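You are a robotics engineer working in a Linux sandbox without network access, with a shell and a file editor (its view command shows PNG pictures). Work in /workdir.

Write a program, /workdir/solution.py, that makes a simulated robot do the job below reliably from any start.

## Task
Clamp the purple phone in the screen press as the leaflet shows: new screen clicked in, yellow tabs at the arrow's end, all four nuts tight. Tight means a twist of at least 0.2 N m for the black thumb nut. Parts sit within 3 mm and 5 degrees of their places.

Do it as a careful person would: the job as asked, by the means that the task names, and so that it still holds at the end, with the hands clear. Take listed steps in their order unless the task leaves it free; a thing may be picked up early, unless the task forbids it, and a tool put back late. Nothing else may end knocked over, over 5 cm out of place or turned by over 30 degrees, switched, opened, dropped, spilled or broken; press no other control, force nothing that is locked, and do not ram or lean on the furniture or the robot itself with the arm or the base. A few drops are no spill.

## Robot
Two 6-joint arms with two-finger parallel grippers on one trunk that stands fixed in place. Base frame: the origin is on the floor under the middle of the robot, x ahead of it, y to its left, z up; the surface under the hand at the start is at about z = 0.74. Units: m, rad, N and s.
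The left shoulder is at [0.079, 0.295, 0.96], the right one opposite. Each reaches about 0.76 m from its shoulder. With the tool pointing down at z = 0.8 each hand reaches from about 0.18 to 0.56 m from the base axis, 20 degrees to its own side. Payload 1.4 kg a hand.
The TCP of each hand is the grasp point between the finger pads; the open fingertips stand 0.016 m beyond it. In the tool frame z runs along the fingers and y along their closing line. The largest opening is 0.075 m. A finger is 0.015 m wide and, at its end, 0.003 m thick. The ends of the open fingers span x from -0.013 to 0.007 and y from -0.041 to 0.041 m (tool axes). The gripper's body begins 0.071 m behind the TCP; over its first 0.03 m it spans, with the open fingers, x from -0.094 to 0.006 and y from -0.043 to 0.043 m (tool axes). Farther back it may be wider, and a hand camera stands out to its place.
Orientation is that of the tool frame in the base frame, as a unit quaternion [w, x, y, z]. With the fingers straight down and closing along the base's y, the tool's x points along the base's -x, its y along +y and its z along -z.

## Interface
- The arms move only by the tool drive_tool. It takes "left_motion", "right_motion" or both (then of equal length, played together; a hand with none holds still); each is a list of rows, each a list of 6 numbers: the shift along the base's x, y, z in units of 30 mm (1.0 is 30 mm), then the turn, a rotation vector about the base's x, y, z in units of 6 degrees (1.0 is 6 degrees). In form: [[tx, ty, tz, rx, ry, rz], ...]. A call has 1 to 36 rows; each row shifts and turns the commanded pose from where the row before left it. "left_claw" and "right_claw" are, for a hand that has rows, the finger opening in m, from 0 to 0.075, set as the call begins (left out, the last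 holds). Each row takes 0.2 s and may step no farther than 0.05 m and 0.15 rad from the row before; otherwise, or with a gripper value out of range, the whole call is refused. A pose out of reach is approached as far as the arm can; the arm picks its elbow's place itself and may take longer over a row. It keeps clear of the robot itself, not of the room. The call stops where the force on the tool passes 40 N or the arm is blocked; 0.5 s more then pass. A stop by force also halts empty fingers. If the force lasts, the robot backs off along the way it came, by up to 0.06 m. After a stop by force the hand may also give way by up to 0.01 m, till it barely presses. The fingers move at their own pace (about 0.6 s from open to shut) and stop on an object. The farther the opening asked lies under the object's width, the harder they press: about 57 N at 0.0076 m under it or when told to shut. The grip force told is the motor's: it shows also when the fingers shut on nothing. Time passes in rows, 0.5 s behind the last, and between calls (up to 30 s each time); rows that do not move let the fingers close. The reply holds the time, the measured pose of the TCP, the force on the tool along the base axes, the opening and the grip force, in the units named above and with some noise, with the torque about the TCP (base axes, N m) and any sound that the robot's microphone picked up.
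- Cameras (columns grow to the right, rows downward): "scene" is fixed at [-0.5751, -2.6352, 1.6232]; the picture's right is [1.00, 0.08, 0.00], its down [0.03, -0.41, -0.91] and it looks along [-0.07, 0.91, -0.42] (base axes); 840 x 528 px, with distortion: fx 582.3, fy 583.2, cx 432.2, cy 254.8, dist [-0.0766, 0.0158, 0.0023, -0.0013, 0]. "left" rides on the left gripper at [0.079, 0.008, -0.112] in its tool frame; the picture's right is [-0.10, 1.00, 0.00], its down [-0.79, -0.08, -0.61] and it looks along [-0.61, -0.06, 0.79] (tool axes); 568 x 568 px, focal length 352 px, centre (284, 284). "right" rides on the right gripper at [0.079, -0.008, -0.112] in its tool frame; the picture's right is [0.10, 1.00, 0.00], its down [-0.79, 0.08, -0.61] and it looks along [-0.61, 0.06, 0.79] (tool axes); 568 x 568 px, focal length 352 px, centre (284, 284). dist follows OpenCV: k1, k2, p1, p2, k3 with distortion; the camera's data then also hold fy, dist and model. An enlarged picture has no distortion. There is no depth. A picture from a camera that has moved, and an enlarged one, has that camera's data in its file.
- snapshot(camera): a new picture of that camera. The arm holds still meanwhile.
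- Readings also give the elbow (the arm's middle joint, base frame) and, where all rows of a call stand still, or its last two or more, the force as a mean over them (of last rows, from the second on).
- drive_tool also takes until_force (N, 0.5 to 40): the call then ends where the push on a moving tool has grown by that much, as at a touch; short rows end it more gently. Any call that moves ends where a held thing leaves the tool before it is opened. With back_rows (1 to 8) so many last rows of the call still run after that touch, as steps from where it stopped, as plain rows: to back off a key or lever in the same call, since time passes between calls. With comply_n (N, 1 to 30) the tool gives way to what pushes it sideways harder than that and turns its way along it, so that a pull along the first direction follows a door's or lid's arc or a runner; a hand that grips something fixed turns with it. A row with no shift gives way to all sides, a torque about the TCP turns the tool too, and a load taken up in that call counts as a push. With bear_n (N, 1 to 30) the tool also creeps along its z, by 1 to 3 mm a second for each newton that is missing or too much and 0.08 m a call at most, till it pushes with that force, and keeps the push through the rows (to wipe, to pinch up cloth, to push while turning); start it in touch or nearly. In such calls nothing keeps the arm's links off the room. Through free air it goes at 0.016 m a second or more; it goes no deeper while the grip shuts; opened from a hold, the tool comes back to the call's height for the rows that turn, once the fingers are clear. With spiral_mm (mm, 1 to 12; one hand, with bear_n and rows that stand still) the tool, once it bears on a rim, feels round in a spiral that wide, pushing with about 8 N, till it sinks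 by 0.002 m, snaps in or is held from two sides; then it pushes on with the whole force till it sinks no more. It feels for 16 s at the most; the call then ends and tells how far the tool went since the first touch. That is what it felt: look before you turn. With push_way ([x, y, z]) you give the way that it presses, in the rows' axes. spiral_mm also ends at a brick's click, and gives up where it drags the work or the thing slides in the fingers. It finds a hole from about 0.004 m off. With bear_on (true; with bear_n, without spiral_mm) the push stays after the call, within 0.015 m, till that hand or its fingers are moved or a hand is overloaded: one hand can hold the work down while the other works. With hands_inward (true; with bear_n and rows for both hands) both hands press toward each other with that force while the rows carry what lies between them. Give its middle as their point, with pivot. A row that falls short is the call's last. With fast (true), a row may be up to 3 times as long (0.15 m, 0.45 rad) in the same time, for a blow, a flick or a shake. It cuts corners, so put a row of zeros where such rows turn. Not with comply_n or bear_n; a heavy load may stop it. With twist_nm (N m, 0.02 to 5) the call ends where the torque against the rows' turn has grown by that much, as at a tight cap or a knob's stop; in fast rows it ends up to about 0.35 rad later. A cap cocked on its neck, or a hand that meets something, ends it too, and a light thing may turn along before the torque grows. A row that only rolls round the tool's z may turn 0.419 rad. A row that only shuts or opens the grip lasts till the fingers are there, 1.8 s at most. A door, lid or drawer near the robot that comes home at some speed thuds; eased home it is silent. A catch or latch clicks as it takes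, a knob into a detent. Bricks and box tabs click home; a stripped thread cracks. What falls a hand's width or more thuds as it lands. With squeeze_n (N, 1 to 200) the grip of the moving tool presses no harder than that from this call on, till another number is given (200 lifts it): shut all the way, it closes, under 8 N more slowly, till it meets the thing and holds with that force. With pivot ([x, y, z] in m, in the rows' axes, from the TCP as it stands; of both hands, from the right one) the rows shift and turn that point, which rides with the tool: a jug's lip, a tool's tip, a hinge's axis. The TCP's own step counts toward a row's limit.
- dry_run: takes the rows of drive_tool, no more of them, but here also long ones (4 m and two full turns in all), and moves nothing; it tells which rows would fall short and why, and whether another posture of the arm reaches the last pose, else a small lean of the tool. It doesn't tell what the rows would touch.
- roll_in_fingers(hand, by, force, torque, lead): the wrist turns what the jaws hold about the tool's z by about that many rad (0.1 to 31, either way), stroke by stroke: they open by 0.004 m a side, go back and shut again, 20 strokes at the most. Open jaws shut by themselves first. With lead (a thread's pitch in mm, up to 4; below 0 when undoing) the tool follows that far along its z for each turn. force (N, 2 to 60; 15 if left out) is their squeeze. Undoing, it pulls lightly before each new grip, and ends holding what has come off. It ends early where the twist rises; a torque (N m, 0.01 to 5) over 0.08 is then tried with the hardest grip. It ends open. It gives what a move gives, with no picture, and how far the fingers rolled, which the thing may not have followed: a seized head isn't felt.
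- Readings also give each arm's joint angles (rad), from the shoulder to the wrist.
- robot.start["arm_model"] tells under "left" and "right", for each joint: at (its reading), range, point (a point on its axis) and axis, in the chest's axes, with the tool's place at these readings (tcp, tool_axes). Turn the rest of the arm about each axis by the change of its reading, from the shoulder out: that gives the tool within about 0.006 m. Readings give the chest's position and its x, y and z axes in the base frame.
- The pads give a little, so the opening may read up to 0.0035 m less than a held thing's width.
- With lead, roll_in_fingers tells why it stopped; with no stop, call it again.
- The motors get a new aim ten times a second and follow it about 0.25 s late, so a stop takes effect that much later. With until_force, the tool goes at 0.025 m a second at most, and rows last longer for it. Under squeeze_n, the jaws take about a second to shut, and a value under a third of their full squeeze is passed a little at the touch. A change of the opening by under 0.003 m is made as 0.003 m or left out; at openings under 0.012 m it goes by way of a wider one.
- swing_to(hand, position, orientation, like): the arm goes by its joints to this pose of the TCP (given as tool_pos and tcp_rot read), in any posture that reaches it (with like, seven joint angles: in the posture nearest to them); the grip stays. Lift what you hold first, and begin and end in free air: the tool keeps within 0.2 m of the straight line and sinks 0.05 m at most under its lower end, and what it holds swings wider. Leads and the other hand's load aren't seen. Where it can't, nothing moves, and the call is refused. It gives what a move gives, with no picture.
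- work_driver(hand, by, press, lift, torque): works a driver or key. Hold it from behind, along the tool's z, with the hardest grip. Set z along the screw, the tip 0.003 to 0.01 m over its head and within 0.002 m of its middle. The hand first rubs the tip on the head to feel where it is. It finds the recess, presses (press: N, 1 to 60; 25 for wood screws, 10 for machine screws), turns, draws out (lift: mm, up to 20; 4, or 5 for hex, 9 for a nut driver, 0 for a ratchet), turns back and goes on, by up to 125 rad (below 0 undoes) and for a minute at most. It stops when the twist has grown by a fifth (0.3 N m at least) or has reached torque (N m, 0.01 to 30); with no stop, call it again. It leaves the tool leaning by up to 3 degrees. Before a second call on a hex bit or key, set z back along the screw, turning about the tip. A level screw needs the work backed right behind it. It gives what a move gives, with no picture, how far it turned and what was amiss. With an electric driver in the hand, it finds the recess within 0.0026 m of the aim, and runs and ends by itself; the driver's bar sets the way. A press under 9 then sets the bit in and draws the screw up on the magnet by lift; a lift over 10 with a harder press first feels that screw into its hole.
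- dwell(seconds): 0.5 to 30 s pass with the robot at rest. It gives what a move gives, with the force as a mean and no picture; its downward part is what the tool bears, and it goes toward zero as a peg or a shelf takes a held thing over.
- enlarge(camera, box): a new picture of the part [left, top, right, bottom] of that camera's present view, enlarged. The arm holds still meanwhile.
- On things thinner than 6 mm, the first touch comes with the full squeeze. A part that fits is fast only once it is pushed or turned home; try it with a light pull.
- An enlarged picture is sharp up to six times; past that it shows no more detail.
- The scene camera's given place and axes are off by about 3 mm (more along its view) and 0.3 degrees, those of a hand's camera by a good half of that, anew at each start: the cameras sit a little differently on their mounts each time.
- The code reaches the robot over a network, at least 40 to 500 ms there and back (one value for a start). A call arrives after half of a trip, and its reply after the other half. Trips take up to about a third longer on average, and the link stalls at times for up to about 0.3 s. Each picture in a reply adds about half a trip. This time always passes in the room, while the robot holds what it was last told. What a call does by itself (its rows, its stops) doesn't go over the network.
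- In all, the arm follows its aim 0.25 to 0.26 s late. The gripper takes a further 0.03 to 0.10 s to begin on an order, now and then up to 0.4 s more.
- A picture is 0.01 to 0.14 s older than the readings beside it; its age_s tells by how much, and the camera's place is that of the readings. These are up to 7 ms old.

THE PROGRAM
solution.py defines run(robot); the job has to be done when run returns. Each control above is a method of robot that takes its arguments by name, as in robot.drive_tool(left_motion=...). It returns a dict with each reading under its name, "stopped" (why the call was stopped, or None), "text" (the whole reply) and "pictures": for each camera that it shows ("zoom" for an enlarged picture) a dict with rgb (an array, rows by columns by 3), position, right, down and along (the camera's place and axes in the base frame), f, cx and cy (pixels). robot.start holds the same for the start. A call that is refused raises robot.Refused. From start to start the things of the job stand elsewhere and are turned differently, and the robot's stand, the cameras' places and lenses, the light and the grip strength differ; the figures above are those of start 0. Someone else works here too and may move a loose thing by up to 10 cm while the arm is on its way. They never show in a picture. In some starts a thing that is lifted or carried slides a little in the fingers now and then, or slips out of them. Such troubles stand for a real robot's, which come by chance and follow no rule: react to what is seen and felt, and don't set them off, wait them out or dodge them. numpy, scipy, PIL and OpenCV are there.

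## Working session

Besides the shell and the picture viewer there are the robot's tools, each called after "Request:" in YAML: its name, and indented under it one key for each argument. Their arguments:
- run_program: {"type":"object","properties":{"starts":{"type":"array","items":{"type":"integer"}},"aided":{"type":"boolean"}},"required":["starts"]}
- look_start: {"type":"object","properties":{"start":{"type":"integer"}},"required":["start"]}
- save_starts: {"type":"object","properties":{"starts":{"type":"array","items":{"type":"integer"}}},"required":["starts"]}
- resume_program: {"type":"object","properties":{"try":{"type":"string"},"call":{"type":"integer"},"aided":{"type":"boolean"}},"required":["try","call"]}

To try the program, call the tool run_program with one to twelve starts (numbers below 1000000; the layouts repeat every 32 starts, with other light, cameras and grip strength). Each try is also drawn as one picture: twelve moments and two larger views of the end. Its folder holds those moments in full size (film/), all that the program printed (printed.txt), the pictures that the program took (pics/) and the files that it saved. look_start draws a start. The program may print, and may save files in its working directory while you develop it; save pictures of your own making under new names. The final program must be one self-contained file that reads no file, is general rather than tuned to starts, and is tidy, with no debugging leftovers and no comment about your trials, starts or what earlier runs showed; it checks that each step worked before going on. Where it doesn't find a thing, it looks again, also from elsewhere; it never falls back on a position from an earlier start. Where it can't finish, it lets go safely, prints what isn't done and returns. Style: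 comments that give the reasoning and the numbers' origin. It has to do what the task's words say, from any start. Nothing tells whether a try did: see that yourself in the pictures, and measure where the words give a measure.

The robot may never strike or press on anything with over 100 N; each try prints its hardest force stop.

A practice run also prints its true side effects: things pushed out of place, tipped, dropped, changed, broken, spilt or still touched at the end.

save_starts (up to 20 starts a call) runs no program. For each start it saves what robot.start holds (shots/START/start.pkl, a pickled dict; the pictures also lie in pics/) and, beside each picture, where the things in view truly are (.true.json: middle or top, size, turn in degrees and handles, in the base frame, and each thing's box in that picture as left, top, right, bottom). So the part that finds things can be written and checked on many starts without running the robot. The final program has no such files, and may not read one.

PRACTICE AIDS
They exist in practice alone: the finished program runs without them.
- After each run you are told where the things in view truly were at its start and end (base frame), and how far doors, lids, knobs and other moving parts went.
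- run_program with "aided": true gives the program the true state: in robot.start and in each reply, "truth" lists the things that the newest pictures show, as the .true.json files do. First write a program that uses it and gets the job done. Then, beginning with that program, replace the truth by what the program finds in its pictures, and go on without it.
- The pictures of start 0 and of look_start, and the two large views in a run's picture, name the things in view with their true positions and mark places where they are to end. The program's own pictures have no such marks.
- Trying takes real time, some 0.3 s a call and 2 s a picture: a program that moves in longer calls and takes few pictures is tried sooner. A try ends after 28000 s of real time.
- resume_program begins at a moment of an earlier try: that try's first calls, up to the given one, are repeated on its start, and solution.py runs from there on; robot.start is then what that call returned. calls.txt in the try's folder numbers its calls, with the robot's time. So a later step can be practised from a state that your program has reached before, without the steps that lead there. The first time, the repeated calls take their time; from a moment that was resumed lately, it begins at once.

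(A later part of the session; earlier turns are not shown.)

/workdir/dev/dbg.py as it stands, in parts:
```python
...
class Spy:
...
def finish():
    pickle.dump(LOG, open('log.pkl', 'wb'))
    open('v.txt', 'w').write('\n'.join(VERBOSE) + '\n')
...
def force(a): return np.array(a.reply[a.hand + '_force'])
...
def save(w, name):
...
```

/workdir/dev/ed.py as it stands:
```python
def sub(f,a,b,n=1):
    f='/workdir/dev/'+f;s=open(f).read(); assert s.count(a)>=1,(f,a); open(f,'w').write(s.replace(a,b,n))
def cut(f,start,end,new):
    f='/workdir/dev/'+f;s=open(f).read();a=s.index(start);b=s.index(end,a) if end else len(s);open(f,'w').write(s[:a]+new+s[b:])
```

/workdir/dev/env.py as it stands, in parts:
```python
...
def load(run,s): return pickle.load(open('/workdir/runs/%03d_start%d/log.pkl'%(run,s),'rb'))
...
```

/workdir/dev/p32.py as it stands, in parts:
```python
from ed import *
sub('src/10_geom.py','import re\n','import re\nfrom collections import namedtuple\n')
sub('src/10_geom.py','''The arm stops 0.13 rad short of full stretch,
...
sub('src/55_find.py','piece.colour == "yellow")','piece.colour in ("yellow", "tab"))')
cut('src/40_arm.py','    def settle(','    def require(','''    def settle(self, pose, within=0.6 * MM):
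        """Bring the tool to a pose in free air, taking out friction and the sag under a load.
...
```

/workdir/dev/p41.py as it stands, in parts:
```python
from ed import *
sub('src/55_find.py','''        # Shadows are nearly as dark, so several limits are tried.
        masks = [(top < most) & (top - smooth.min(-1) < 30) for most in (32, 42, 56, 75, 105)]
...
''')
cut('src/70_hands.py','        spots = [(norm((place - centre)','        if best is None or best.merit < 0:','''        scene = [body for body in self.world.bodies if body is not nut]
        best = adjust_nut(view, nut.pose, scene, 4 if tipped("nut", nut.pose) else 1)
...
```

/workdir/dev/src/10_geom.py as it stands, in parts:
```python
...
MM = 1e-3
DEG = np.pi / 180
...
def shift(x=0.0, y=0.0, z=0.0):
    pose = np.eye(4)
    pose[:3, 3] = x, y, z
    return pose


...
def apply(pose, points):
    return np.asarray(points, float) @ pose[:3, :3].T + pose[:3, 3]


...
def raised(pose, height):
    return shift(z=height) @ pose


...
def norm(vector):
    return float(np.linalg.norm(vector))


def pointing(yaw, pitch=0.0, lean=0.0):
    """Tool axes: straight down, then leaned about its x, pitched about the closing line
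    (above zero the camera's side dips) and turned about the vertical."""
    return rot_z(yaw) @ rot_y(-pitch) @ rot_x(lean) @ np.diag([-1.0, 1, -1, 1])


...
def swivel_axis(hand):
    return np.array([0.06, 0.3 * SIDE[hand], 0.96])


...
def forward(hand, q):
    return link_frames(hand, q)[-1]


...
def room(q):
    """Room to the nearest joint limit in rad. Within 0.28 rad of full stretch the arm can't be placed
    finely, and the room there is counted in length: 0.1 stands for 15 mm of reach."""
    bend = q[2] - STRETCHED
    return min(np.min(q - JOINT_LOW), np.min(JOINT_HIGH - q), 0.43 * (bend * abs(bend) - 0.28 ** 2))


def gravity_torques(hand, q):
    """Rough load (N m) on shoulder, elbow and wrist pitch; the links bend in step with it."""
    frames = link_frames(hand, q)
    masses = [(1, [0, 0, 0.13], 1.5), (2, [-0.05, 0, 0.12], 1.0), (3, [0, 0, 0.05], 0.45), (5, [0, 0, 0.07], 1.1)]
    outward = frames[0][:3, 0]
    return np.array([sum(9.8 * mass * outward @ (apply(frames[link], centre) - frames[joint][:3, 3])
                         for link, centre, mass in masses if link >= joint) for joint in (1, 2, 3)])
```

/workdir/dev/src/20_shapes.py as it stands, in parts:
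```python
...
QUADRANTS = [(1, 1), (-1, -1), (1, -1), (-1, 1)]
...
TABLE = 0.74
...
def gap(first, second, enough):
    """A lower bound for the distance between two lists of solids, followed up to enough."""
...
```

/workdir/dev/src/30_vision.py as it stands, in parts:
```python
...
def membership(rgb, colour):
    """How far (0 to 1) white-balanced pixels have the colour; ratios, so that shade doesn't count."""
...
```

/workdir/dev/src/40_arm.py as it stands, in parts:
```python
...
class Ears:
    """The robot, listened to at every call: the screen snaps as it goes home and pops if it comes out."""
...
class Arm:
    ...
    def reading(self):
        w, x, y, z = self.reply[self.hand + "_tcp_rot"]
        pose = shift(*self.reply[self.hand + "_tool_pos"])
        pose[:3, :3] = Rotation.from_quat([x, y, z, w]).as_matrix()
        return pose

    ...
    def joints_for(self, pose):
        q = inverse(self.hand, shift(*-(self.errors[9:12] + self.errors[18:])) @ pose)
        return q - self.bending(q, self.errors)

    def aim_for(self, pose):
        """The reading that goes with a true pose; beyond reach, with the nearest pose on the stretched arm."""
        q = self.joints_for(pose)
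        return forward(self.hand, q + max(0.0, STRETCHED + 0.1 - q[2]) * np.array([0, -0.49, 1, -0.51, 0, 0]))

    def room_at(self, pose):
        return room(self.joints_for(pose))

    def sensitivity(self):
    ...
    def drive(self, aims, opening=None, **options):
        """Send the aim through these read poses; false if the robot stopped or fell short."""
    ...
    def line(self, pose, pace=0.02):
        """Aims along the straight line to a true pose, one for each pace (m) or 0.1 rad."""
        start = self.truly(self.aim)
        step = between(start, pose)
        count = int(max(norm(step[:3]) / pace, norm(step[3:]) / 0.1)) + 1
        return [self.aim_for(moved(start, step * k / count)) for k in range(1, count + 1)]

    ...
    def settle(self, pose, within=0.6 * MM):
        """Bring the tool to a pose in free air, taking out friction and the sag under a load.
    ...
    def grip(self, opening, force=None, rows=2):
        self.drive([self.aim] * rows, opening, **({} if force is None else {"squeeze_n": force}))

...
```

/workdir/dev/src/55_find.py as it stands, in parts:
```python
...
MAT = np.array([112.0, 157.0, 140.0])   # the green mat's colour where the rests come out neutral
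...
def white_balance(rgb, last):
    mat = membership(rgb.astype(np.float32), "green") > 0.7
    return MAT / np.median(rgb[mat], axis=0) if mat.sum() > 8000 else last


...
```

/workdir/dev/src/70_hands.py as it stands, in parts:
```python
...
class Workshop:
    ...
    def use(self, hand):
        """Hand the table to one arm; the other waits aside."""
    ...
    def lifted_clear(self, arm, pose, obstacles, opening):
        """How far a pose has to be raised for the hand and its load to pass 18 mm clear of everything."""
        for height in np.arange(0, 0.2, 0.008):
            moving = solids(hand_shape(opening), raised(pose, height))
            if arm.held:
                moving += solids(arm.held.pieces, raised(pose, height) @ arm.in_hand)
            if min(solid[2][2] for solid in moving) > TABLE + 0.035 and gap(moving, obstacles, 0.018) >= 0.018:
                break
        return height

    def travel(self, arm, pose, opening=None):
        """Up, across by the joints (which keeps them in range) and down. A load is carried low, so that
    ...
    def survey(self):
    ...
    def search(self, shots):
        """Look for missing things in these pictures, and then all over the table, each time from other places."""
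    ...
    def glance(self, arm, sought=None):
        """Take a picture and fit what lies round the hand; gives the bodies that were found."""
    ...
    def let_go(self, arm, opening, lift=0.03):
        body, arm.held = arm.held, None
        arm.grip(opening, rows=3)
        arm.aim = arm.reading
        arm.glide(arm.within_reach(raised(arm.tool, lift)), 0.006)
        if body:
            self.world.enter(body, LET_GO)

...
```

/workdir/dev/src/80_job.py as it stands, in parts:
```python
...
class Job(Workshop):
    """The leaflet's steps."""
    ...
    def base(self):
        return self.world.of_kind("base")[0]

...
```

```bash
cd /workdir/dev; cat > slides.py <<'E'
import sys,re,glob
import numpy as np
for n in sys.argv[1:]:
  for f in sorted(glob.glob('/workdir/runs/%03d_start*/v.txt'%int(n))):
    o=[];kind=None;bear=False;k=0
    for l in open(f):
        if l.startswith('take'): kind=l.split()[1];bear=False;o.append('|'+kind[:2]) if 'True' in l else 0
        if l.startswith('  grip'): kind=None
        if l.startswith('bear'): bear=True
        if 'left the tool' in l: o.append('OUT')
        m=re.search(r'held (\S+) \[(.*)\]',l)
        if m and not bear:
            d=np.array(m[2].split(),float)
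            if np.abs(d[:3]).max()>(1.0 if kind else 2.8) or abs(d[4])>(1.5 if kind else 4): o.append(('' if kind else 'T')+'(%.0f,%.0f,%.0f°)'%(d[0],d[2],d[4]))
    print(f.split('/')[3],''.join(o))
E
python3 slides.py 38 40; grep -h "left the tool" -B12 ../runs/023_start0/v.txt ../runs/038_start10/v.txt | grep "take\|left the" | cut -c1-100
```

```text
038_start1 |st|st|ph|sc|pa|pl|pl|ba|ba|nu|nu|nu|nu
038_start10 |st|st|ph|sc|pa|pl(2,1,3°)|ba(-2,0,1°)|ba(-2,3,-1°)|ba|baOUT
038_start2 |st|stOUT
038_start21 
038_start3 |st|st|ph|sc|pa|pl|pl|ba|ba|nu|nu|nu|nu(-0,-0,2°)|nu
040_start10 |st|st|ph|scOUT|sc|pa|pl(-5,2,2°)|ba(-2,0,1°)|ba|nu|nu|nu(1,0,-2°)|nu
040_start13 |st|st|ph(1,6,0°)|sc|pa(4,4,2°)|pl|pl(0,6,-3°)|ba|ba|ba|ba|nu|nu|nu|nu|nu(1,3,0°)
040_start15 T(-0,10,0°)|st|st|ph(0,1,2°)|sc|pa(0,3,0°)|pl|ba|ba
040_start19 |st|st|ph(1,4,-1°)|sc|pa|pl|ba(1,1,1°)|ba|nu|nu|nu|nu
040_start2 |stOUT|st|st|ph|scOUT
040_start21 |st|st|ph|sc|pa
040_start24 |st|st|ph|ph|sc(-0,-1,-7°)|sc|pa|pl|ba|ba|nu|nu|nu|nu
040_start26 |st|st|ph|sc(-0,1,1°)|pa|pa
040_start29 |st|st|ph|ph|sc|sc|pa
040_start4 |st(1,5,-4°)|st|ph(1,4,-2°)|scOUT|pa|pl|pl|ba|ba|nu(1,0,-0°)|nu|nu|nu(-0,1,-0°)|nu
040_start5 |st|st|ph|sc|pa|pl(-2,16,-1°)|pl|ba|ba|nu|nu|nu|nu|nu
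040_start8 |st|st|ph|sc(2,-0,-1°)|pa|pl|ba|ba|nu
  call 455 drive_tool stopped stopped in row 5 (left hand): the held thing left the tool; the comman
8 sq 45 43.9: 0.14/-0.8 heard: pop0.18/-1.6 0.15/-1.3 0.20/-1.6 0.33/-2.4 0.00/0.0 stopped in row 5 
  call 461 drive_tool stopped stopped in row 4 (left hand): the held thing left the tool; the comman
9 sq 200 57.4: 0.34/-2.4 0.00/0.0 stopped in row 4 (left hand): the held thing left the tool; the co
  call 337 drive_tool stopped stopped in row 5 (left hand): the held thing left the tool; the comman
```

```bash
cd /workdir/dev; for x in "13 phone" "13 pad" "5 plate" "4 stop" "19 phone"; do set -- $x; echo "== $x"; grep -E "pic |held|^take|^plan|^bear" ../runs/040_start$1/v.txt | awk -v k=$2 '/^plan/{if($3!="X")p=$0} /pic /{n=$2} /held/{match($0,/held.*/);h=n" "substr($0,RSTART,RLENGTH); if(on)print h} /^take/{ if(on) exit; if($2==k){on=1;print p;print h}} /^bear/{if(on)exit}' | sed -E 's/ +/ /g'; done
```

```text
== 13 phone
plan phone left 0.7 yaw 180 pitch 10 lean 0 tip [0. 0. 0.4] to [546.9 168.9 762.4]
32 held 0.89 [-1.9 -0. 0.3 -0.4 -0.4 -0. ]
33 held 0.88 [ 1.3 -0. 5.9 0.3 0.2 0. ]
34 held 0.88 [-0. 0. -0. -0. 0. -0.]
== 13 pad
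plan pad left 2.3 yaw -0 pitch 30 lean 0 tip [0. 0. 3.] to [546.3 168.1 770.8]
48 held 1.00 [-1.2 -0. 0.2 -0.5 -0.3 0. ]
49 held 0.98 [ 3.5 -0. 4.5 0.4 1.9 -0.1]
50 held 1.00 [-0. -0. -0. -0. 0. -0.]
51 held 0.98 [-0. 0. 0. -0. 0. -0.]
== 5 plate
plan plate right 2.2 yaw 180 pitch -10 lean 0 tip [0. 0. 2.4] to [430. 55. 740.]
63 held 0.84 [ 2.1 2.5 -16.1 0.1 0.6 0.2]
64 held 0.89 [-2.4 -2.2 16.4 0.1 -0.6 -0.1]
65 held 0.92 [ 0. -0. 0. 0. 0. -0.]
== 4 stop
plan stop left 2.2 yaw 180 pitch 10 lean 0 tip [-4.8 0. 11.9] to [492. 69.6 756.3]
18 held 0.97 [-0. -0. -0. 0. -0. -0.]
19 held 0.94 [-0. -0. -0. 0. -0. -0.]
20 held 0.93 [ 0. -0. 0. 0. 0. -0.]
21 held 0.94 [ 0. -0. 0. 0. 0. -0.]
22 held 0.94 [ 0. -0. 0. 0. 0. -0.]
23 held 0.95 [ 0. -0. 0. 0. 0. -0.]
24 held 0.97 [ 1.2 -0.1 4.9 0.1 -3.8 0.1]
25 held 0.97 [-0. -0. 0. 0. -0. -0.]
== 19 phone
plan phone left 0.7 yaw 180 pitch 10 lean 0 tip [0. 0. 0.4] to [540.1 303.9 761.9]
32 held 0.85 [-1.1 -0. -0.9 -0.4 0. -0.1]
33 held 0.84 [ 0.6 0. 3.6 -0. -0.6 0.1]
34 held 0.84 [ 0. -0. 0. 0. -0. 0.]
```

```bash
cd /workdir/dev; python3 -c "
import json,glob
d=json.load(open(sorted(glob.glob('/workdir/shots/30/**/*scene*.true.json',recursive=True))[0]))
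for t in (d if isinstance(d,list) else d.get('things',d)):
    if 'base' in t.get('name','') or 'rest' in t.get('name',''): print(t)
"
cat > p42.py <<'E'
from ed import *
# the robot's own stand
sub('src/10_geom.py','''def gravity_torques(''','''# The shelf that carries the arms and their two pedestals, as boxes (mm), and balls that enclose the hand,
# its camera and the line of sight to the fingertips (x, z in the tool frame, radius); fitted to dry runs.
STAND = np.array([[[-100, -435, 830], [170, 435, 860]], [[0, 257, 860], [140, 343, 952]],
                  [[0, -343, 860], [140, -257, 952]]]) * MM
HAND_BALLS = np.array([[0, 10, 23], [-33, -73, 65], [-32, -153, 65], [78, -120, 14], [50, -70, 14]]) * MM


def stand_gap(pose):
    """How far the hand is from where the robot would refuse to go, with 12 mm to spare."""
    centres = (HAND_BALLS[:, :2] @ pose[:3, ::2].T + pose[:3, 3])[:, None]
    beyond = np.maximum(np.maximum(STAND[:, 0] - centres, centres - STAND[:, 1]), 0)
    return (np.linalg.norm(beyond, axis=2) - HAND_BALLS[:, 2:]).min() - 0.012


def gravity_torques(''')
sub('src/40_arm.py','''        return room(self.joints_for(pose))
''','''        q = self.joints_for(pose)
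        return room(q) if pose[0, 3] > 0.42 else min(room(q), 0.025 + 6 * stand_gap(forward(self.hand, q)))
''')
sub('src/70_hands.py','''            if min(solid[2][2] for solid in moving) > TABLE + 0.035 and gap(moving, obstacles, 0.018) >= 0.018:
''','''            if (min(solid[2][2] for solid in moving) > TABLE + 0.035 and gap(moving, obstacles, 0.018) >= 0.018
                    and stand_gap(raised(pose, height)) > -0.004):
''')
sub('src/55_find.py','''    mat = membership(rgb.astype(np.float32), "green") > 0.7
    return MAT / np.median(rgb[mat], axis=0) if mat.sum() > 8000 else last
''','''    """Gains that give the mat its known colour; past 1.8 it is only the mat in the hand's shadow."""
    mat = membership(rgb.astype(np.float32), "green") > 0.7
    gain = MAT / np.median(rgb[mat], axis=0) if mat.sum() > 8000 else last
    return gain if gain.mean() < 1.8 else last
''')
E
python3 p42.py
cat > d18.py <<'E'
def run(robot):
    w=Job(Ears(Spy(robot)));w.survey();save(w,'survey')
    try:
        arm=w.use('left');B=w.base.pose
        stud=min([apply(B,[i*.036,j*.046,.045]) for i,j in QUADRANTS],key=lambda p:norm((p-swivel_axis('left'))[:2]))
        P=shift(*stud)@pointing(-0.2,20*DEG)@shift(z=-0.008)
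        w.travel(arm,raised(P,.06),0.03);w.glance(arm,w.base);arm.settle(P);arm.grip(0,57)
        for k in range(1,7):
            arm.drive(arm.line(shift(-.007*k)@P,.002),until_force=30)
            print(k,arm.reading[:3,3]/MM,force(arm),arm.reply['stopped'])
            if arm.reply['stopped']: break
        w.let_go(arm,.03,.06)
    except Exception: print(traceback.format_exc())
    finish()
E
./build.sh dev/dbg.py dev/d18.py
```

```text
{'name': 'screen press base', 'centre': [0.6, 0.057, 0.775], 'size': [0.2, 0.12, 0.07], 'yaw': -4.0, 'tilt': 0, 'foot_top_z': [0.74, 0.81], 'box': [608, 106, 655, 128]}
{'name': 'clamp rest', 'centre': [0.568, -0.202, 0.746], 'size': [0.22, 0.27, 0.012], 'yaw': -95.0, 'tilt': 0, 'foot_top_z': [0.74, 0.752], 'box': [616, 132, 689, 154]}
{'name': 'phone rest', 'centre': [0.555, 0.354, 0.746], 'size': [0.22, 0.27, 0.012], 'yaw': -83.0, 'tilt': 0, 'foot_top_z': [0.74, 0.752], 'box': [580, 94, 629, 114]}
```

Request:
run_program:
  starts: [30]

```text
start 30: the program ran to its end; ended at 116 s after 52 calls; force stops 0; side effects: none; picture: runs/042_start30/film.png
truly, at the start (base frame, m): screen press base middle [0.6, 0.057, 0.775], turned -4.0 degrees; purple phone middle [0.466, 0.343, 0.756], turned -83.0 degrees; yellow cushion pad middle [0.644, 0.365, 0.756], turned -83.0 degrees; pressure plate middle [0.658, -0.21, 0.757], turned -95.0 degrees; blue end stop middle [0.449, 0.16, 0.753], turned 170.0 degrees; red clamp bar middle [0.583, -0.204, 0.757], turned -95.0 degrees; blue end stop middle [0.413, 0.04, 0.753], turned -55.0 degrees; red clamp bar middle [0.528, -0.199, 0.757], turned -95.0 degrees; new black screen middle [0.555, 0.354, 0.753], turned -83.0 degrees; black thumb nut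 middle [0.385, -0.034, 0.748], turned -6.0 degrees; black thumb nut middle [0.451, -0.029, 0.748], turned -21.0 degrees; black thumb nut middle [0.384, -0.146, 0.748], turned -37.0 degrees; black thumb nut middle [0.529, -0.292, 0.753], turned 51.0 degrees; clamp rest middle [0.568, -0.202, 0.746], turned -95.0 degrees; phone rest middle [0.555, 0.354, 0.746], turned -83.0 degrees
truly, at the end (base frame, m): screen press base middle [0.592, 0.06, 0.775], turned 1.0 degrees; purple phone middle [0.466, 0.343, 0.756], turned -83.0 degrees; yellow cushion pad middle [0.644, 0.365, 0.756], turned -83.0 degrees; pressure plate middle [0.658, -0.21, 0.757], turned -95.0 degrees; blue end stop middle [0.449, 0.16, 0.753], turned 170.0 degrees; red clamp bar middle [0.583, -0.204, 0.757], turned -95.0 degrees; blue end stop middle [0.413, 0.04, 0.753], turned -55.0 degrees; red clamp bar middle [0.528, -0.199, 0.757], turned -95.0 degrees; new black screen middle [0.555, 0.354, 0.753], turned -83.0 degrees; black thumb nut middle [0.385, -0.034, 0.748], turned -6.0 degrees; black thumb nut middle [0.451, -0.029, 0.748], turned -21.0 degrees; black thumb nut middle [0.384, -0.146, 0.748], turned -37.0 degrees; black thumb nut middle [0.529, -0.292, 0.753], turned 51.0 degrees; phone rest middle [0.555, 0.354, 0.746], turned -83.0 degrees; leaflet middle [0.856, 0.065, 0.873], turned -81.0 degrees; clamp rest middle [0.568, -0.202, 0.746], turned -95.0 degrees
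1 [565.3 108.3 791. ] [10.6 -4.2  0.1] None
2 [564.2 107.7 791.3] [10.8 -3.4 -0.3] None
3 [562.6 107.3 790.9] [14.2 -3.3 -1.2] None
4 [561.9 106.5 791. ] [17.5 -3.  -4. ] None
5 [557.4 106.7 790.9] [16.4 -3.  -4.1] None
6 [550.1 106.8 791. ] [16.2 -2.9 -5.3] None
```

```bash
cd /workdir/dev; wc -l src/*; ls; cat build.sh
```

```text
   176 src/10_geom.py
   136 src/20_shapes.py
   257 src/30_vision.py
   207 src/40_arm.py
   105 src/50_world.py
   166 src/55_find.py
   127 src/57_map.py
   229 src/60_plan.py
   381 src/70_hands.py
   373 src/80_job.py
  2157 total
base0.py
blob.py
build.sh
bundle.py
calib.py
camerr.py
collect_arm.py
d1.py
d10.py
d11.py
d12.py
d13.py
d14.py
d15.py
d16.py
d17.py
d18.py
d2.py
d3.py
d4.py
d5.py
d6.py
d7.py
d8.py
d9.py
d_survey.py
dbg.py
ed.py
env.py
errdata.pkl
init.pkl
kin.py
kin0.py
layouts.png
layouts.py
lm.py
m.py
models0.py
multi.py
p32.py
p40.py
p41.py
p42.py
pushes.py
puts.sh
radial.pkl
resume.sh
seg.sh
show.py
slides.py
src
src_bak1
src_bak2
src_bak3
sum.sh
t1.py
t10.py
t11.py
t12.py
t13.py
t14.py
t15.py
t16.py
t17.py
t18.py
t19.py
t2.py
t20.py
t21.py
t22.py
t23.py
t24.py
t25.py
t26.py
t27.py
t28.py
t29.py
t3.py
t30.py
t31.py
t32.py
t33.py
t34.py
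t35.py
t36.py
t4.py
t5.py
t6.py
t7.py
t8.py
t9.py
truthworld.py
turns.sh
v.png
v1.png
#!/bin/bash
# build.sh [extra files]: concatenate the sources (and test drivers) into solution.py
cd /workdir; cat dev/src/*.py "$@" > solution.py; python3 -m py_compile solution.py
```

```bash
cd /workdir/dev; cat src/10_geom* src/20_shapes*
```

```text
import re
from collections import namedtuple
from functools import lru_cache, partial
from itertools import product

import cv2
import numpy as np
from scipy.ndimage import gaussian_filter1d
from scipy.spatial import ConvexHull
from scipy.spatial.transform import Rotation

MM = 1e-3
DEG = np.pi / 180
UP = np.array([0.0, 0.0, 1.0])


# ---------------------------------------------------------------- poses (4 x 4 matrices)

def rot_x(a):
    c, s = np.cos(a), np.sin(a)
    return np.array([[1, 0, 0, 0], [0, c, -s, 0], [0, s, c, 0], [0, 0, 0, 1.0]])


def rot_y(a):
    c, s = np.cos(a), np.sin(a)
    return np.array([[c, 0, s, 0], [0, 1, 0, 0], [-s, 0, c, 0], [0, 0, 0, 1.0]])


def rot_z(a):
    c, s = np.cos(a), np.sin(a)
    return np.array([[c, -s, 0, 0], [s, c, 0, 0], [0, 0, 1, 0], [0, 0, 0, 1.0]])


def shift(x=0.0, y=0.0, z=0.0):
    pose = np.eye(4)
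    pose[:3, 3] = x, y, z
    return pose


def flat(x, y, z, yaw):
    """Pose of a thing that lies level."""
    return shift(x, y, z) @ rot_z(yaw)


def inv(pose):
    out = np.eye(4)
    out[:3, :3] = pose[:3, :3].T
    out[:3, 3] = -out[:3, :3] @ pose[:3, 3]
    return out


def apply(pose, points):
    return np.asarray(points, float) @ pose[:3, :3].T + pose[:3, 3]


def moved(pose, step):
    """The pose shifted by step[:3] and turned about its own origin by step[3:], in the outer axes."""
    out = pose.copy()
    out[:3, :3] = cv2.Rodrigues(np.array(step[3:], float))[0] @ pose[:3, :3]
    out[:3, 3] += step[:3]
    return out


def between(start, end):
    """The step that takes start to end: moved(start, step) == end."""
    turn = Rotation.from_matrix(end[:3, :3] @ start[:3, :3].T).as_rotvec()
    return np.r_[end[:3, 3] - start[:3, 3], turn]


def raised(pose, height):
    return shift(z=height) @ pose


def yaw_of(pose):
    return np.arctan2(pose[1, 0], pose[0, 0])


def tilt_of(pose):
    return np.arccos(np.clip(pose[2, 2], -1, 1))


def wrap(angle):
    return (angle + np.pi) % (2 * np.pi) - np.pi


def norm(vector):
    return float(np.linalg.norm(vector))


def pointing(yaw, pitch=0.0, lean=0.0):
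    """Tool axes: straight down, then leaned about its x, pitched about the closing line
    (above zero the camera's side dips) and turned about the vertical."""
    return rot_z(yaw) @ rot_y(-pitch) @ rot_x(lean) @ np.diag([-1.0, 1, -1, 1])


# ---------------------------------------------------------------- the arms' links
# Lengths and ranges are those of robot.start["arm_model"], turned to the upright posture.
# Joints: swivel, shoulder, elbow, wrist pitch, wrist yaw, roll; the right arm mirrors the left.

SIDE = {"left": 1, "right": -1}
UPPER_ARM, FOREARM, ELBOW_OFFSET = 0.264, 0.245, 0.06
WRIST, HAND, CRANK = 0.074, 0.1663, 0.044
STRETCHED = np.arctan2(ELBOW_OFFSET, FOREARM)
JOINT_LOW = np.array([-2.583, -1.536, -np.inf, -1.536, 0.035, -2.059])
JOINT_HIGH = np.array([3.019, 2.059, 3.054, 1.536, 3.107, 2.059])


def swivel_axis(hand):
    return np.array([0.06, 0.3 * SIDE[hand], 0.96])


def link_frames(hand, q):
    """The frame behind each joint, and last the tool's."""
    side = SIDE[hand]
    steps = [shift(*swivel_axis(hand)) @ rot_z(-side * q[0]),
             shift(0.02) @ rot_y(q[1]),
             shift(z=UPPER_ARM) @ rot_y(q[2]),
             shift(-ELBOW_OFFSET, 0, FOREARM) @ rot_y(q[3]),
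             shift(z=WRIST) @ rot_x(-side * (q[4] - np.pi / 2)),
             rot_z(-side * q[5]),
             shift(CRANK, 0, HAND)]
    frames = steps[:1]
    for step in steps[1:]:
        frames.append(frames[-1] @ step)
    return frames


def forward(hand, q):
    return link_frames(hand, q)[-1]


def inverse(hand, pose):
    """Joint angles (elbow up) for a tool pose; out of reach the elbow comes out bent backwards."""
    side = SIDE[hand]
    wrist = apply(pose, [-CRANK, 0, -HAND]) - swivel_axis(hand)
    swivel = np.arctan2(wrist[1], wrist[0])
    m = rot_z(-swivel) @ pose
    pitch = np.arctan2(m[0, 2], m[2, 2]) % (2 * np.pi)
    out = np.hypot(wrist[0], wrist[1]) - 0.02 - WRIST * np.sin(pitch)
    up = wrist[2] - WRIST * np.cos(pitch)
    lower = np.hypot(ELBOW_OFFSET, FOREARM)
    cosine = (out ** 2 + up ** 2 - UPPER_ARM ** 2 - lower ** 2) / (2 * UPPER_ARM * lower)
    bend = np.arccos(max(cosine, -1)) if cosine <= 1 else -np.sqrt(2 * (cosine - 1))
    shoulder = np.arctan2(out, up) - np.arctan2(lower * np.sin(bend), UPPER_ARM + lower * np.cos(bend))
    return np.array([-side * swivel, shoulder, bend + STRETCHED, pitch - shoulder - bend - STRETCHED,
                     np.pi / 2 + side * np.arcsin(np.clip(m[1, 2], -1, 1)), -side * np.arctan2(m[1, 0], m[1, 1])])


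def room(q):
    """Room to the nearest joint limit in rad. Within 0.28 rad of full stretch the arm can't be placed
    finely, and the room there is counted in length: 0.1 stands for 15 mm of reach."""
    bend = q[2] - STRETCHED
    return min(np.min(q - JOINT_LOW), np.min(JOINT_HIGH - q), 0.43 * (bend * abs(bend) - 0.28 ** 2))


# The shelf that carries the arms and their two pedestals, as boxes (mm), and balls that enclose the hand,
# its camera and the line of sight to the fingertips (x, z in the tool frame, radius); fitted to dry runs.
STAND = np.array([[[-100, -435, 830], [170, 435, 860]], [[0, 257, 860], [140, 343, 952]],
                  [[0, -343, 860], [140, -257, 952]]]) * MM
HAND_BALLS = np.array([[0, 10, 23], [-33, -73, 65], [-32, -153, 65], [78, -120, 14], [50, -70, 14]]) * MM


def stand_gap(pose):
    """How far the hand is from where the robot would refuse to go, with 12 mm to spare."""
    centres = (HAND_BALLS[:, :2] @ pose[:3, ::2].T + pose[:3, 3])[:, None]
    beyond = np.maximum(np.maximum(STAND[:, 0] - centres, centres - STAND[:, 1]), 0)
    return (np.linalg.norm(beyond, axis=2) - HAND_BALLS[:, 2:]).min() - 0.012


def gravity_torques(hand, q):
    """Rough load (N m) on shoulder, elbow and wrist pitch; the links bend in step with it."""
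    frames = link_frames(hand, q)
    masses = [(1, [0, 0, 0.13], 1.5), (2, [-0.05, 0, 0.12], 1.0), (3, [0, 0, 0.05], 0.45), (5, [0, 0, 0.07], 1.1)]
    outward = frames[0][:3, 0]
    return np.array([sum(9.8 * mass * outward @ (apply(frames[link], centre) - frames[joint][:3, 3])
                         for link, centre, mass in masses if link >= joint) for joint in (1, 2, 3)])


# ---------------------------------------------------------------- shapes

class Piece:
    """A convex solid, or a flat mark on a top (1) or bottom (-1) face. Its outline is looked for
    in the given colour."""

    def __init__(self, points_mm, colour=None, mark=0):
        self.points = np.array(points_mm, float) * MM
        self.colour, self.mark = colour, mark
        self.planes = None
        if not mark:
            planes = ConvexHull(self.points).equations
            self.planes = planes[np.unique(planes.round(5), axis=0, return_index=True)[1]]


def rounded(length, width, radius, z, x=0.0, y=0.0):
    """Outline of a rectangle with round corners at height z."""
    points = []
    for quarter, (sx, sy) in enumerate([(1, 1), (-1, 1), (-1, -1), (1, -1)]):
        for a in np.linspace(quarter, quarter + 1, 5 if radius else 1) * np.pi / 2:
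            points.append([x + sx * (length / 2 - radius) + radius * np.cos(a),
                           y + sy * (width / 2 - radius) + radius * np.sin(a), z])
    return points


def slab(length, width, radius, bottom, top, x=0.0, y=0.0):
    return rounded(length, width, radius, bottom, x, y) + rounded(length, width, radius, top, x, y)


def circle(diameter, z, x=0.0, y=0.0, corners=24):
    return [[x + diameter / 2 * np.cos(a), y + diameter / 2 * np.sin(a), z]
            for a in np.arange(corners) * 2 * np.pi / corners]


def rod(diameter, bottom, top, x=0.0, y=0.0, corners=24):
    return circle(diameter, bottom, x, y, corners) + circle(diameter, top, x, y, corners)


QUADRANTS = [(1, 1), (-1, -1), (1, -1), (-1, 1)]

# All sizes are in mm, measured by fitting these shapes to enlarged hand-camera pictures. Each origin
# is the middle of the underside. The arrow and the yellow tabs lie towards -x, a stop's wings towards +x.
TABLE = 0.74
PLATE_TOP, BED_TOP, STUD_TOP = 16.0, 22.0, 70.0
PIN_X, STUD_X, STUD_Y, STOP_HOLE_X = 76.0, 36.0, 46.0, -7.6
NUT_HEAD, NUT_TOP = 6.7, 17.0


def bevelled(length, width, radius, height, bevel):
    return (slab(length, width, radius, bevel, height - bevel)
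            + slab(length - 2 * bevel, width - 2 * bevel, radius - bevel, 0, height))


SHAPES = {
    "base": [Piece(slab(109.6, 47.7, 4, PLATE_TOP, BED_TOP - 0.4), "red"),
             Piece([[-80.5, -49.2, PLATE_TOP], [-64.1, -55.4, PLATE_TOP], [-64.1, -43, PLATE_TOP]], "yellow", mark=1),
             Piece(slab(200, 120, 7.6, 0, 14.8)),
             Piece(rounded(199.4, 119.1, 7.5, 15), "grey", mark=1),
             Piece(rounded(200, 120, 7.6, 2.7), "dark", mark=1)]
    + [Piece(rod(5.9, 56.6, STUD_TOP - 1.7, i * STUD_X, j * STUD_Y, 16) + circle(4.2, STUD_TOP, i * STUD_X, j * STUD_Y, 16),
             "steel") for i, j in QUADRANTS]
    + [Piece(rod(5.6, PLATE_TOP, 56.2, i * STUD_X, j * STUD_Y, 8)) for i, j in QUADRANTS]
    + [Piece(rod(5, PLATE_TOP, 27.3, i * PIN_X, j * 20, 8)) for i, j in QUADRANTS],
    "stop": [Piece([[x, y, z] for y in (-34, 34) for x, z in [(-15.5, 0), (-15.5, 26), (3.3, 26), (5.9, 23.3), (5.9, 0)]],
                   "blue")]
    + [Piece([[x, s * y, z] for x in (5.9, 15.5) for y, z in [(29.6, 0), (29.6, 23), (32.5, 26), (34, 26), (34, 0)]],
             "blue") for s in (1, -1)]
    + [Piece(circle(7.3, 26, STOP_HOLE_X, y), "dark", mark=1) for y in (-20, 20)],
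    "phone": [Piece(bevelled(124, 58, 8.6, 7, 0.9), "purple"),
              Piece(rounded(12.2, 25.2, 0, 7, -49.4), "yellow", mark=1),
              Piece(rounded(114.3, 50, 0, 7), "unpurple", mark=1)]
    + [Piece(slab(108, 0.8, 0, 5, 8, 0, y), "purple") for y in (-28.7, 28.7)]
    + [Piece(slab(0.8, 42, 0, 5, 8, x, 0), "purple") for x in (-61.7, 61.7)],
    "screen": [Piece(bevelled(120, 54.1, 6.2, 3, 0.8), "dark"),
               Piece(rounded(11.9, 25.2, 0, 2.9, -49.8), "tab", mark=1)],
    "pad": [Piece(bevelled(122, 55.9, 5.9, 8, 0.5), "yellow")],
    "plate": [Piece(bevelled(123, 57, 6, 10, 0.5)), Piece(rounded(122.4, 56.4, 6, 10), "silver", mark=1)],
    "bar": [Piece(slab(114, 19.8, 0, 0, 10), "red")]
    + [Piece(circle(7.2, 10, x), "dark", mark=1) for x in (-STUD_Y, STUD_Y)],
    "nut": [Piece(rod(26.2, NUT_HEAD, NUT_TOP, corners=36), "dark"), Piece(rod(15, 0, NUT_HEAD), "dark"),
            Piece(circle(6.6, NUT_TOP), "dark", mark=1), Piece(circle(6.6, 0), "dark", mark=-1)],
    "leaflet": [Piece([[x, y, z] for y in (-300, 300) for x, z in [(0, 0), (200, 0), (180, 265)]])],
}
# In the phone the screen's black edge runs into shadows, and only its tab is a safe mark.
INLAID_SCREEN = [Piece(SHAPES["screen"][0].points / MM), SHAPES["screen"][1]]
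TWO_WAY = ("bar", "pad", "plate")   # these look and work the same when turned round

FINGERTIP = 16.0
# Cuts through a finger in the tool frame: z, x on the camera's side, x on the far side, thickness.
FINGER_CUTS = [(16, 5.0, -5.0, 1.6), (14, 6.0, -6.8, 2.8), (-12.6, 7.1, -26.1, 6.6), (-36, 8.2, -46, 15.1),
               (-54, 8.8, -68, 22)]

# A 45 mm case behind the lens, square to the camera's view.
CAMERA_CASE = Piece([[x, y, z] for y in (-32, 32) for x, z in [(59, -125), (97, -96), (119, -124), (81, -153)]])


@lru_cache(maxsize=None)
def hand_shape(opening):
    """Both fingers, their slides, the gripper's body and the camera, for an opening in m."""
    half, pieces = opening / 2 / MM, []
    for s in (1, -1):
        cuts = [[[x, s * (half + y), z] for x in (near, far) for y in (0, thick)] for z, near, far, thick in FINGER_CUTS]
        pieces += [Piece(cuts[0] + cuts[1] + cuts[2], "dark"), Piece(cuts[2] + cuts[3], "dark"),
                   Piece(cuts[3] + cuts[4], "dark"), Piece(slab(103, 24, 0, -72, -51, -40.5, s * (half + 11)))]
    return pieces + [Piece(slab(104, 100, 0, -170, -60, -44)), CAMERA_CASE]


def grounded(kind, pose, level=0.0):
    """The pose, raised till the thing's lowest point is at this height."""
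    return raised(pose, level - min(apply(pose, piece.points)[:, 2].min() for piece in SHAPES[kind]))


def solids(pieces, pose):
    """The convex pieces as they stand: corners, planes and the box round them."""
    back, out = inv(pose), []
    for piece in pieces:
        if not piece.mark:
            corners = apply(pose, piece.points)
            out.append((corners, piece.planes @ back, corners.min(0), corners.max(0)))
    return out


def gap(first, second, enough):
    """A lower bound for the distance between two lists of solids, followed up to enough."""
    least = enough
    if not first or not second:
        return least
    lows, highs = np.array([solid[2] for solid in second]), np.array([solid[3] for solid in second])
    for corners, planes, low, high in first:
        for k in np.flatnonzero(np.maximum(lows - high, low - highs).max(1) < least):
            others, other_planes = second[k][:2]
            least = min(least, max((others @ planes[:, :3].T + planes[:, 3]).min(0).max(),
                                   (corners @ other_planes[:, :3].T + other_planes[:, 3]).min(0).max()))
    return least
```

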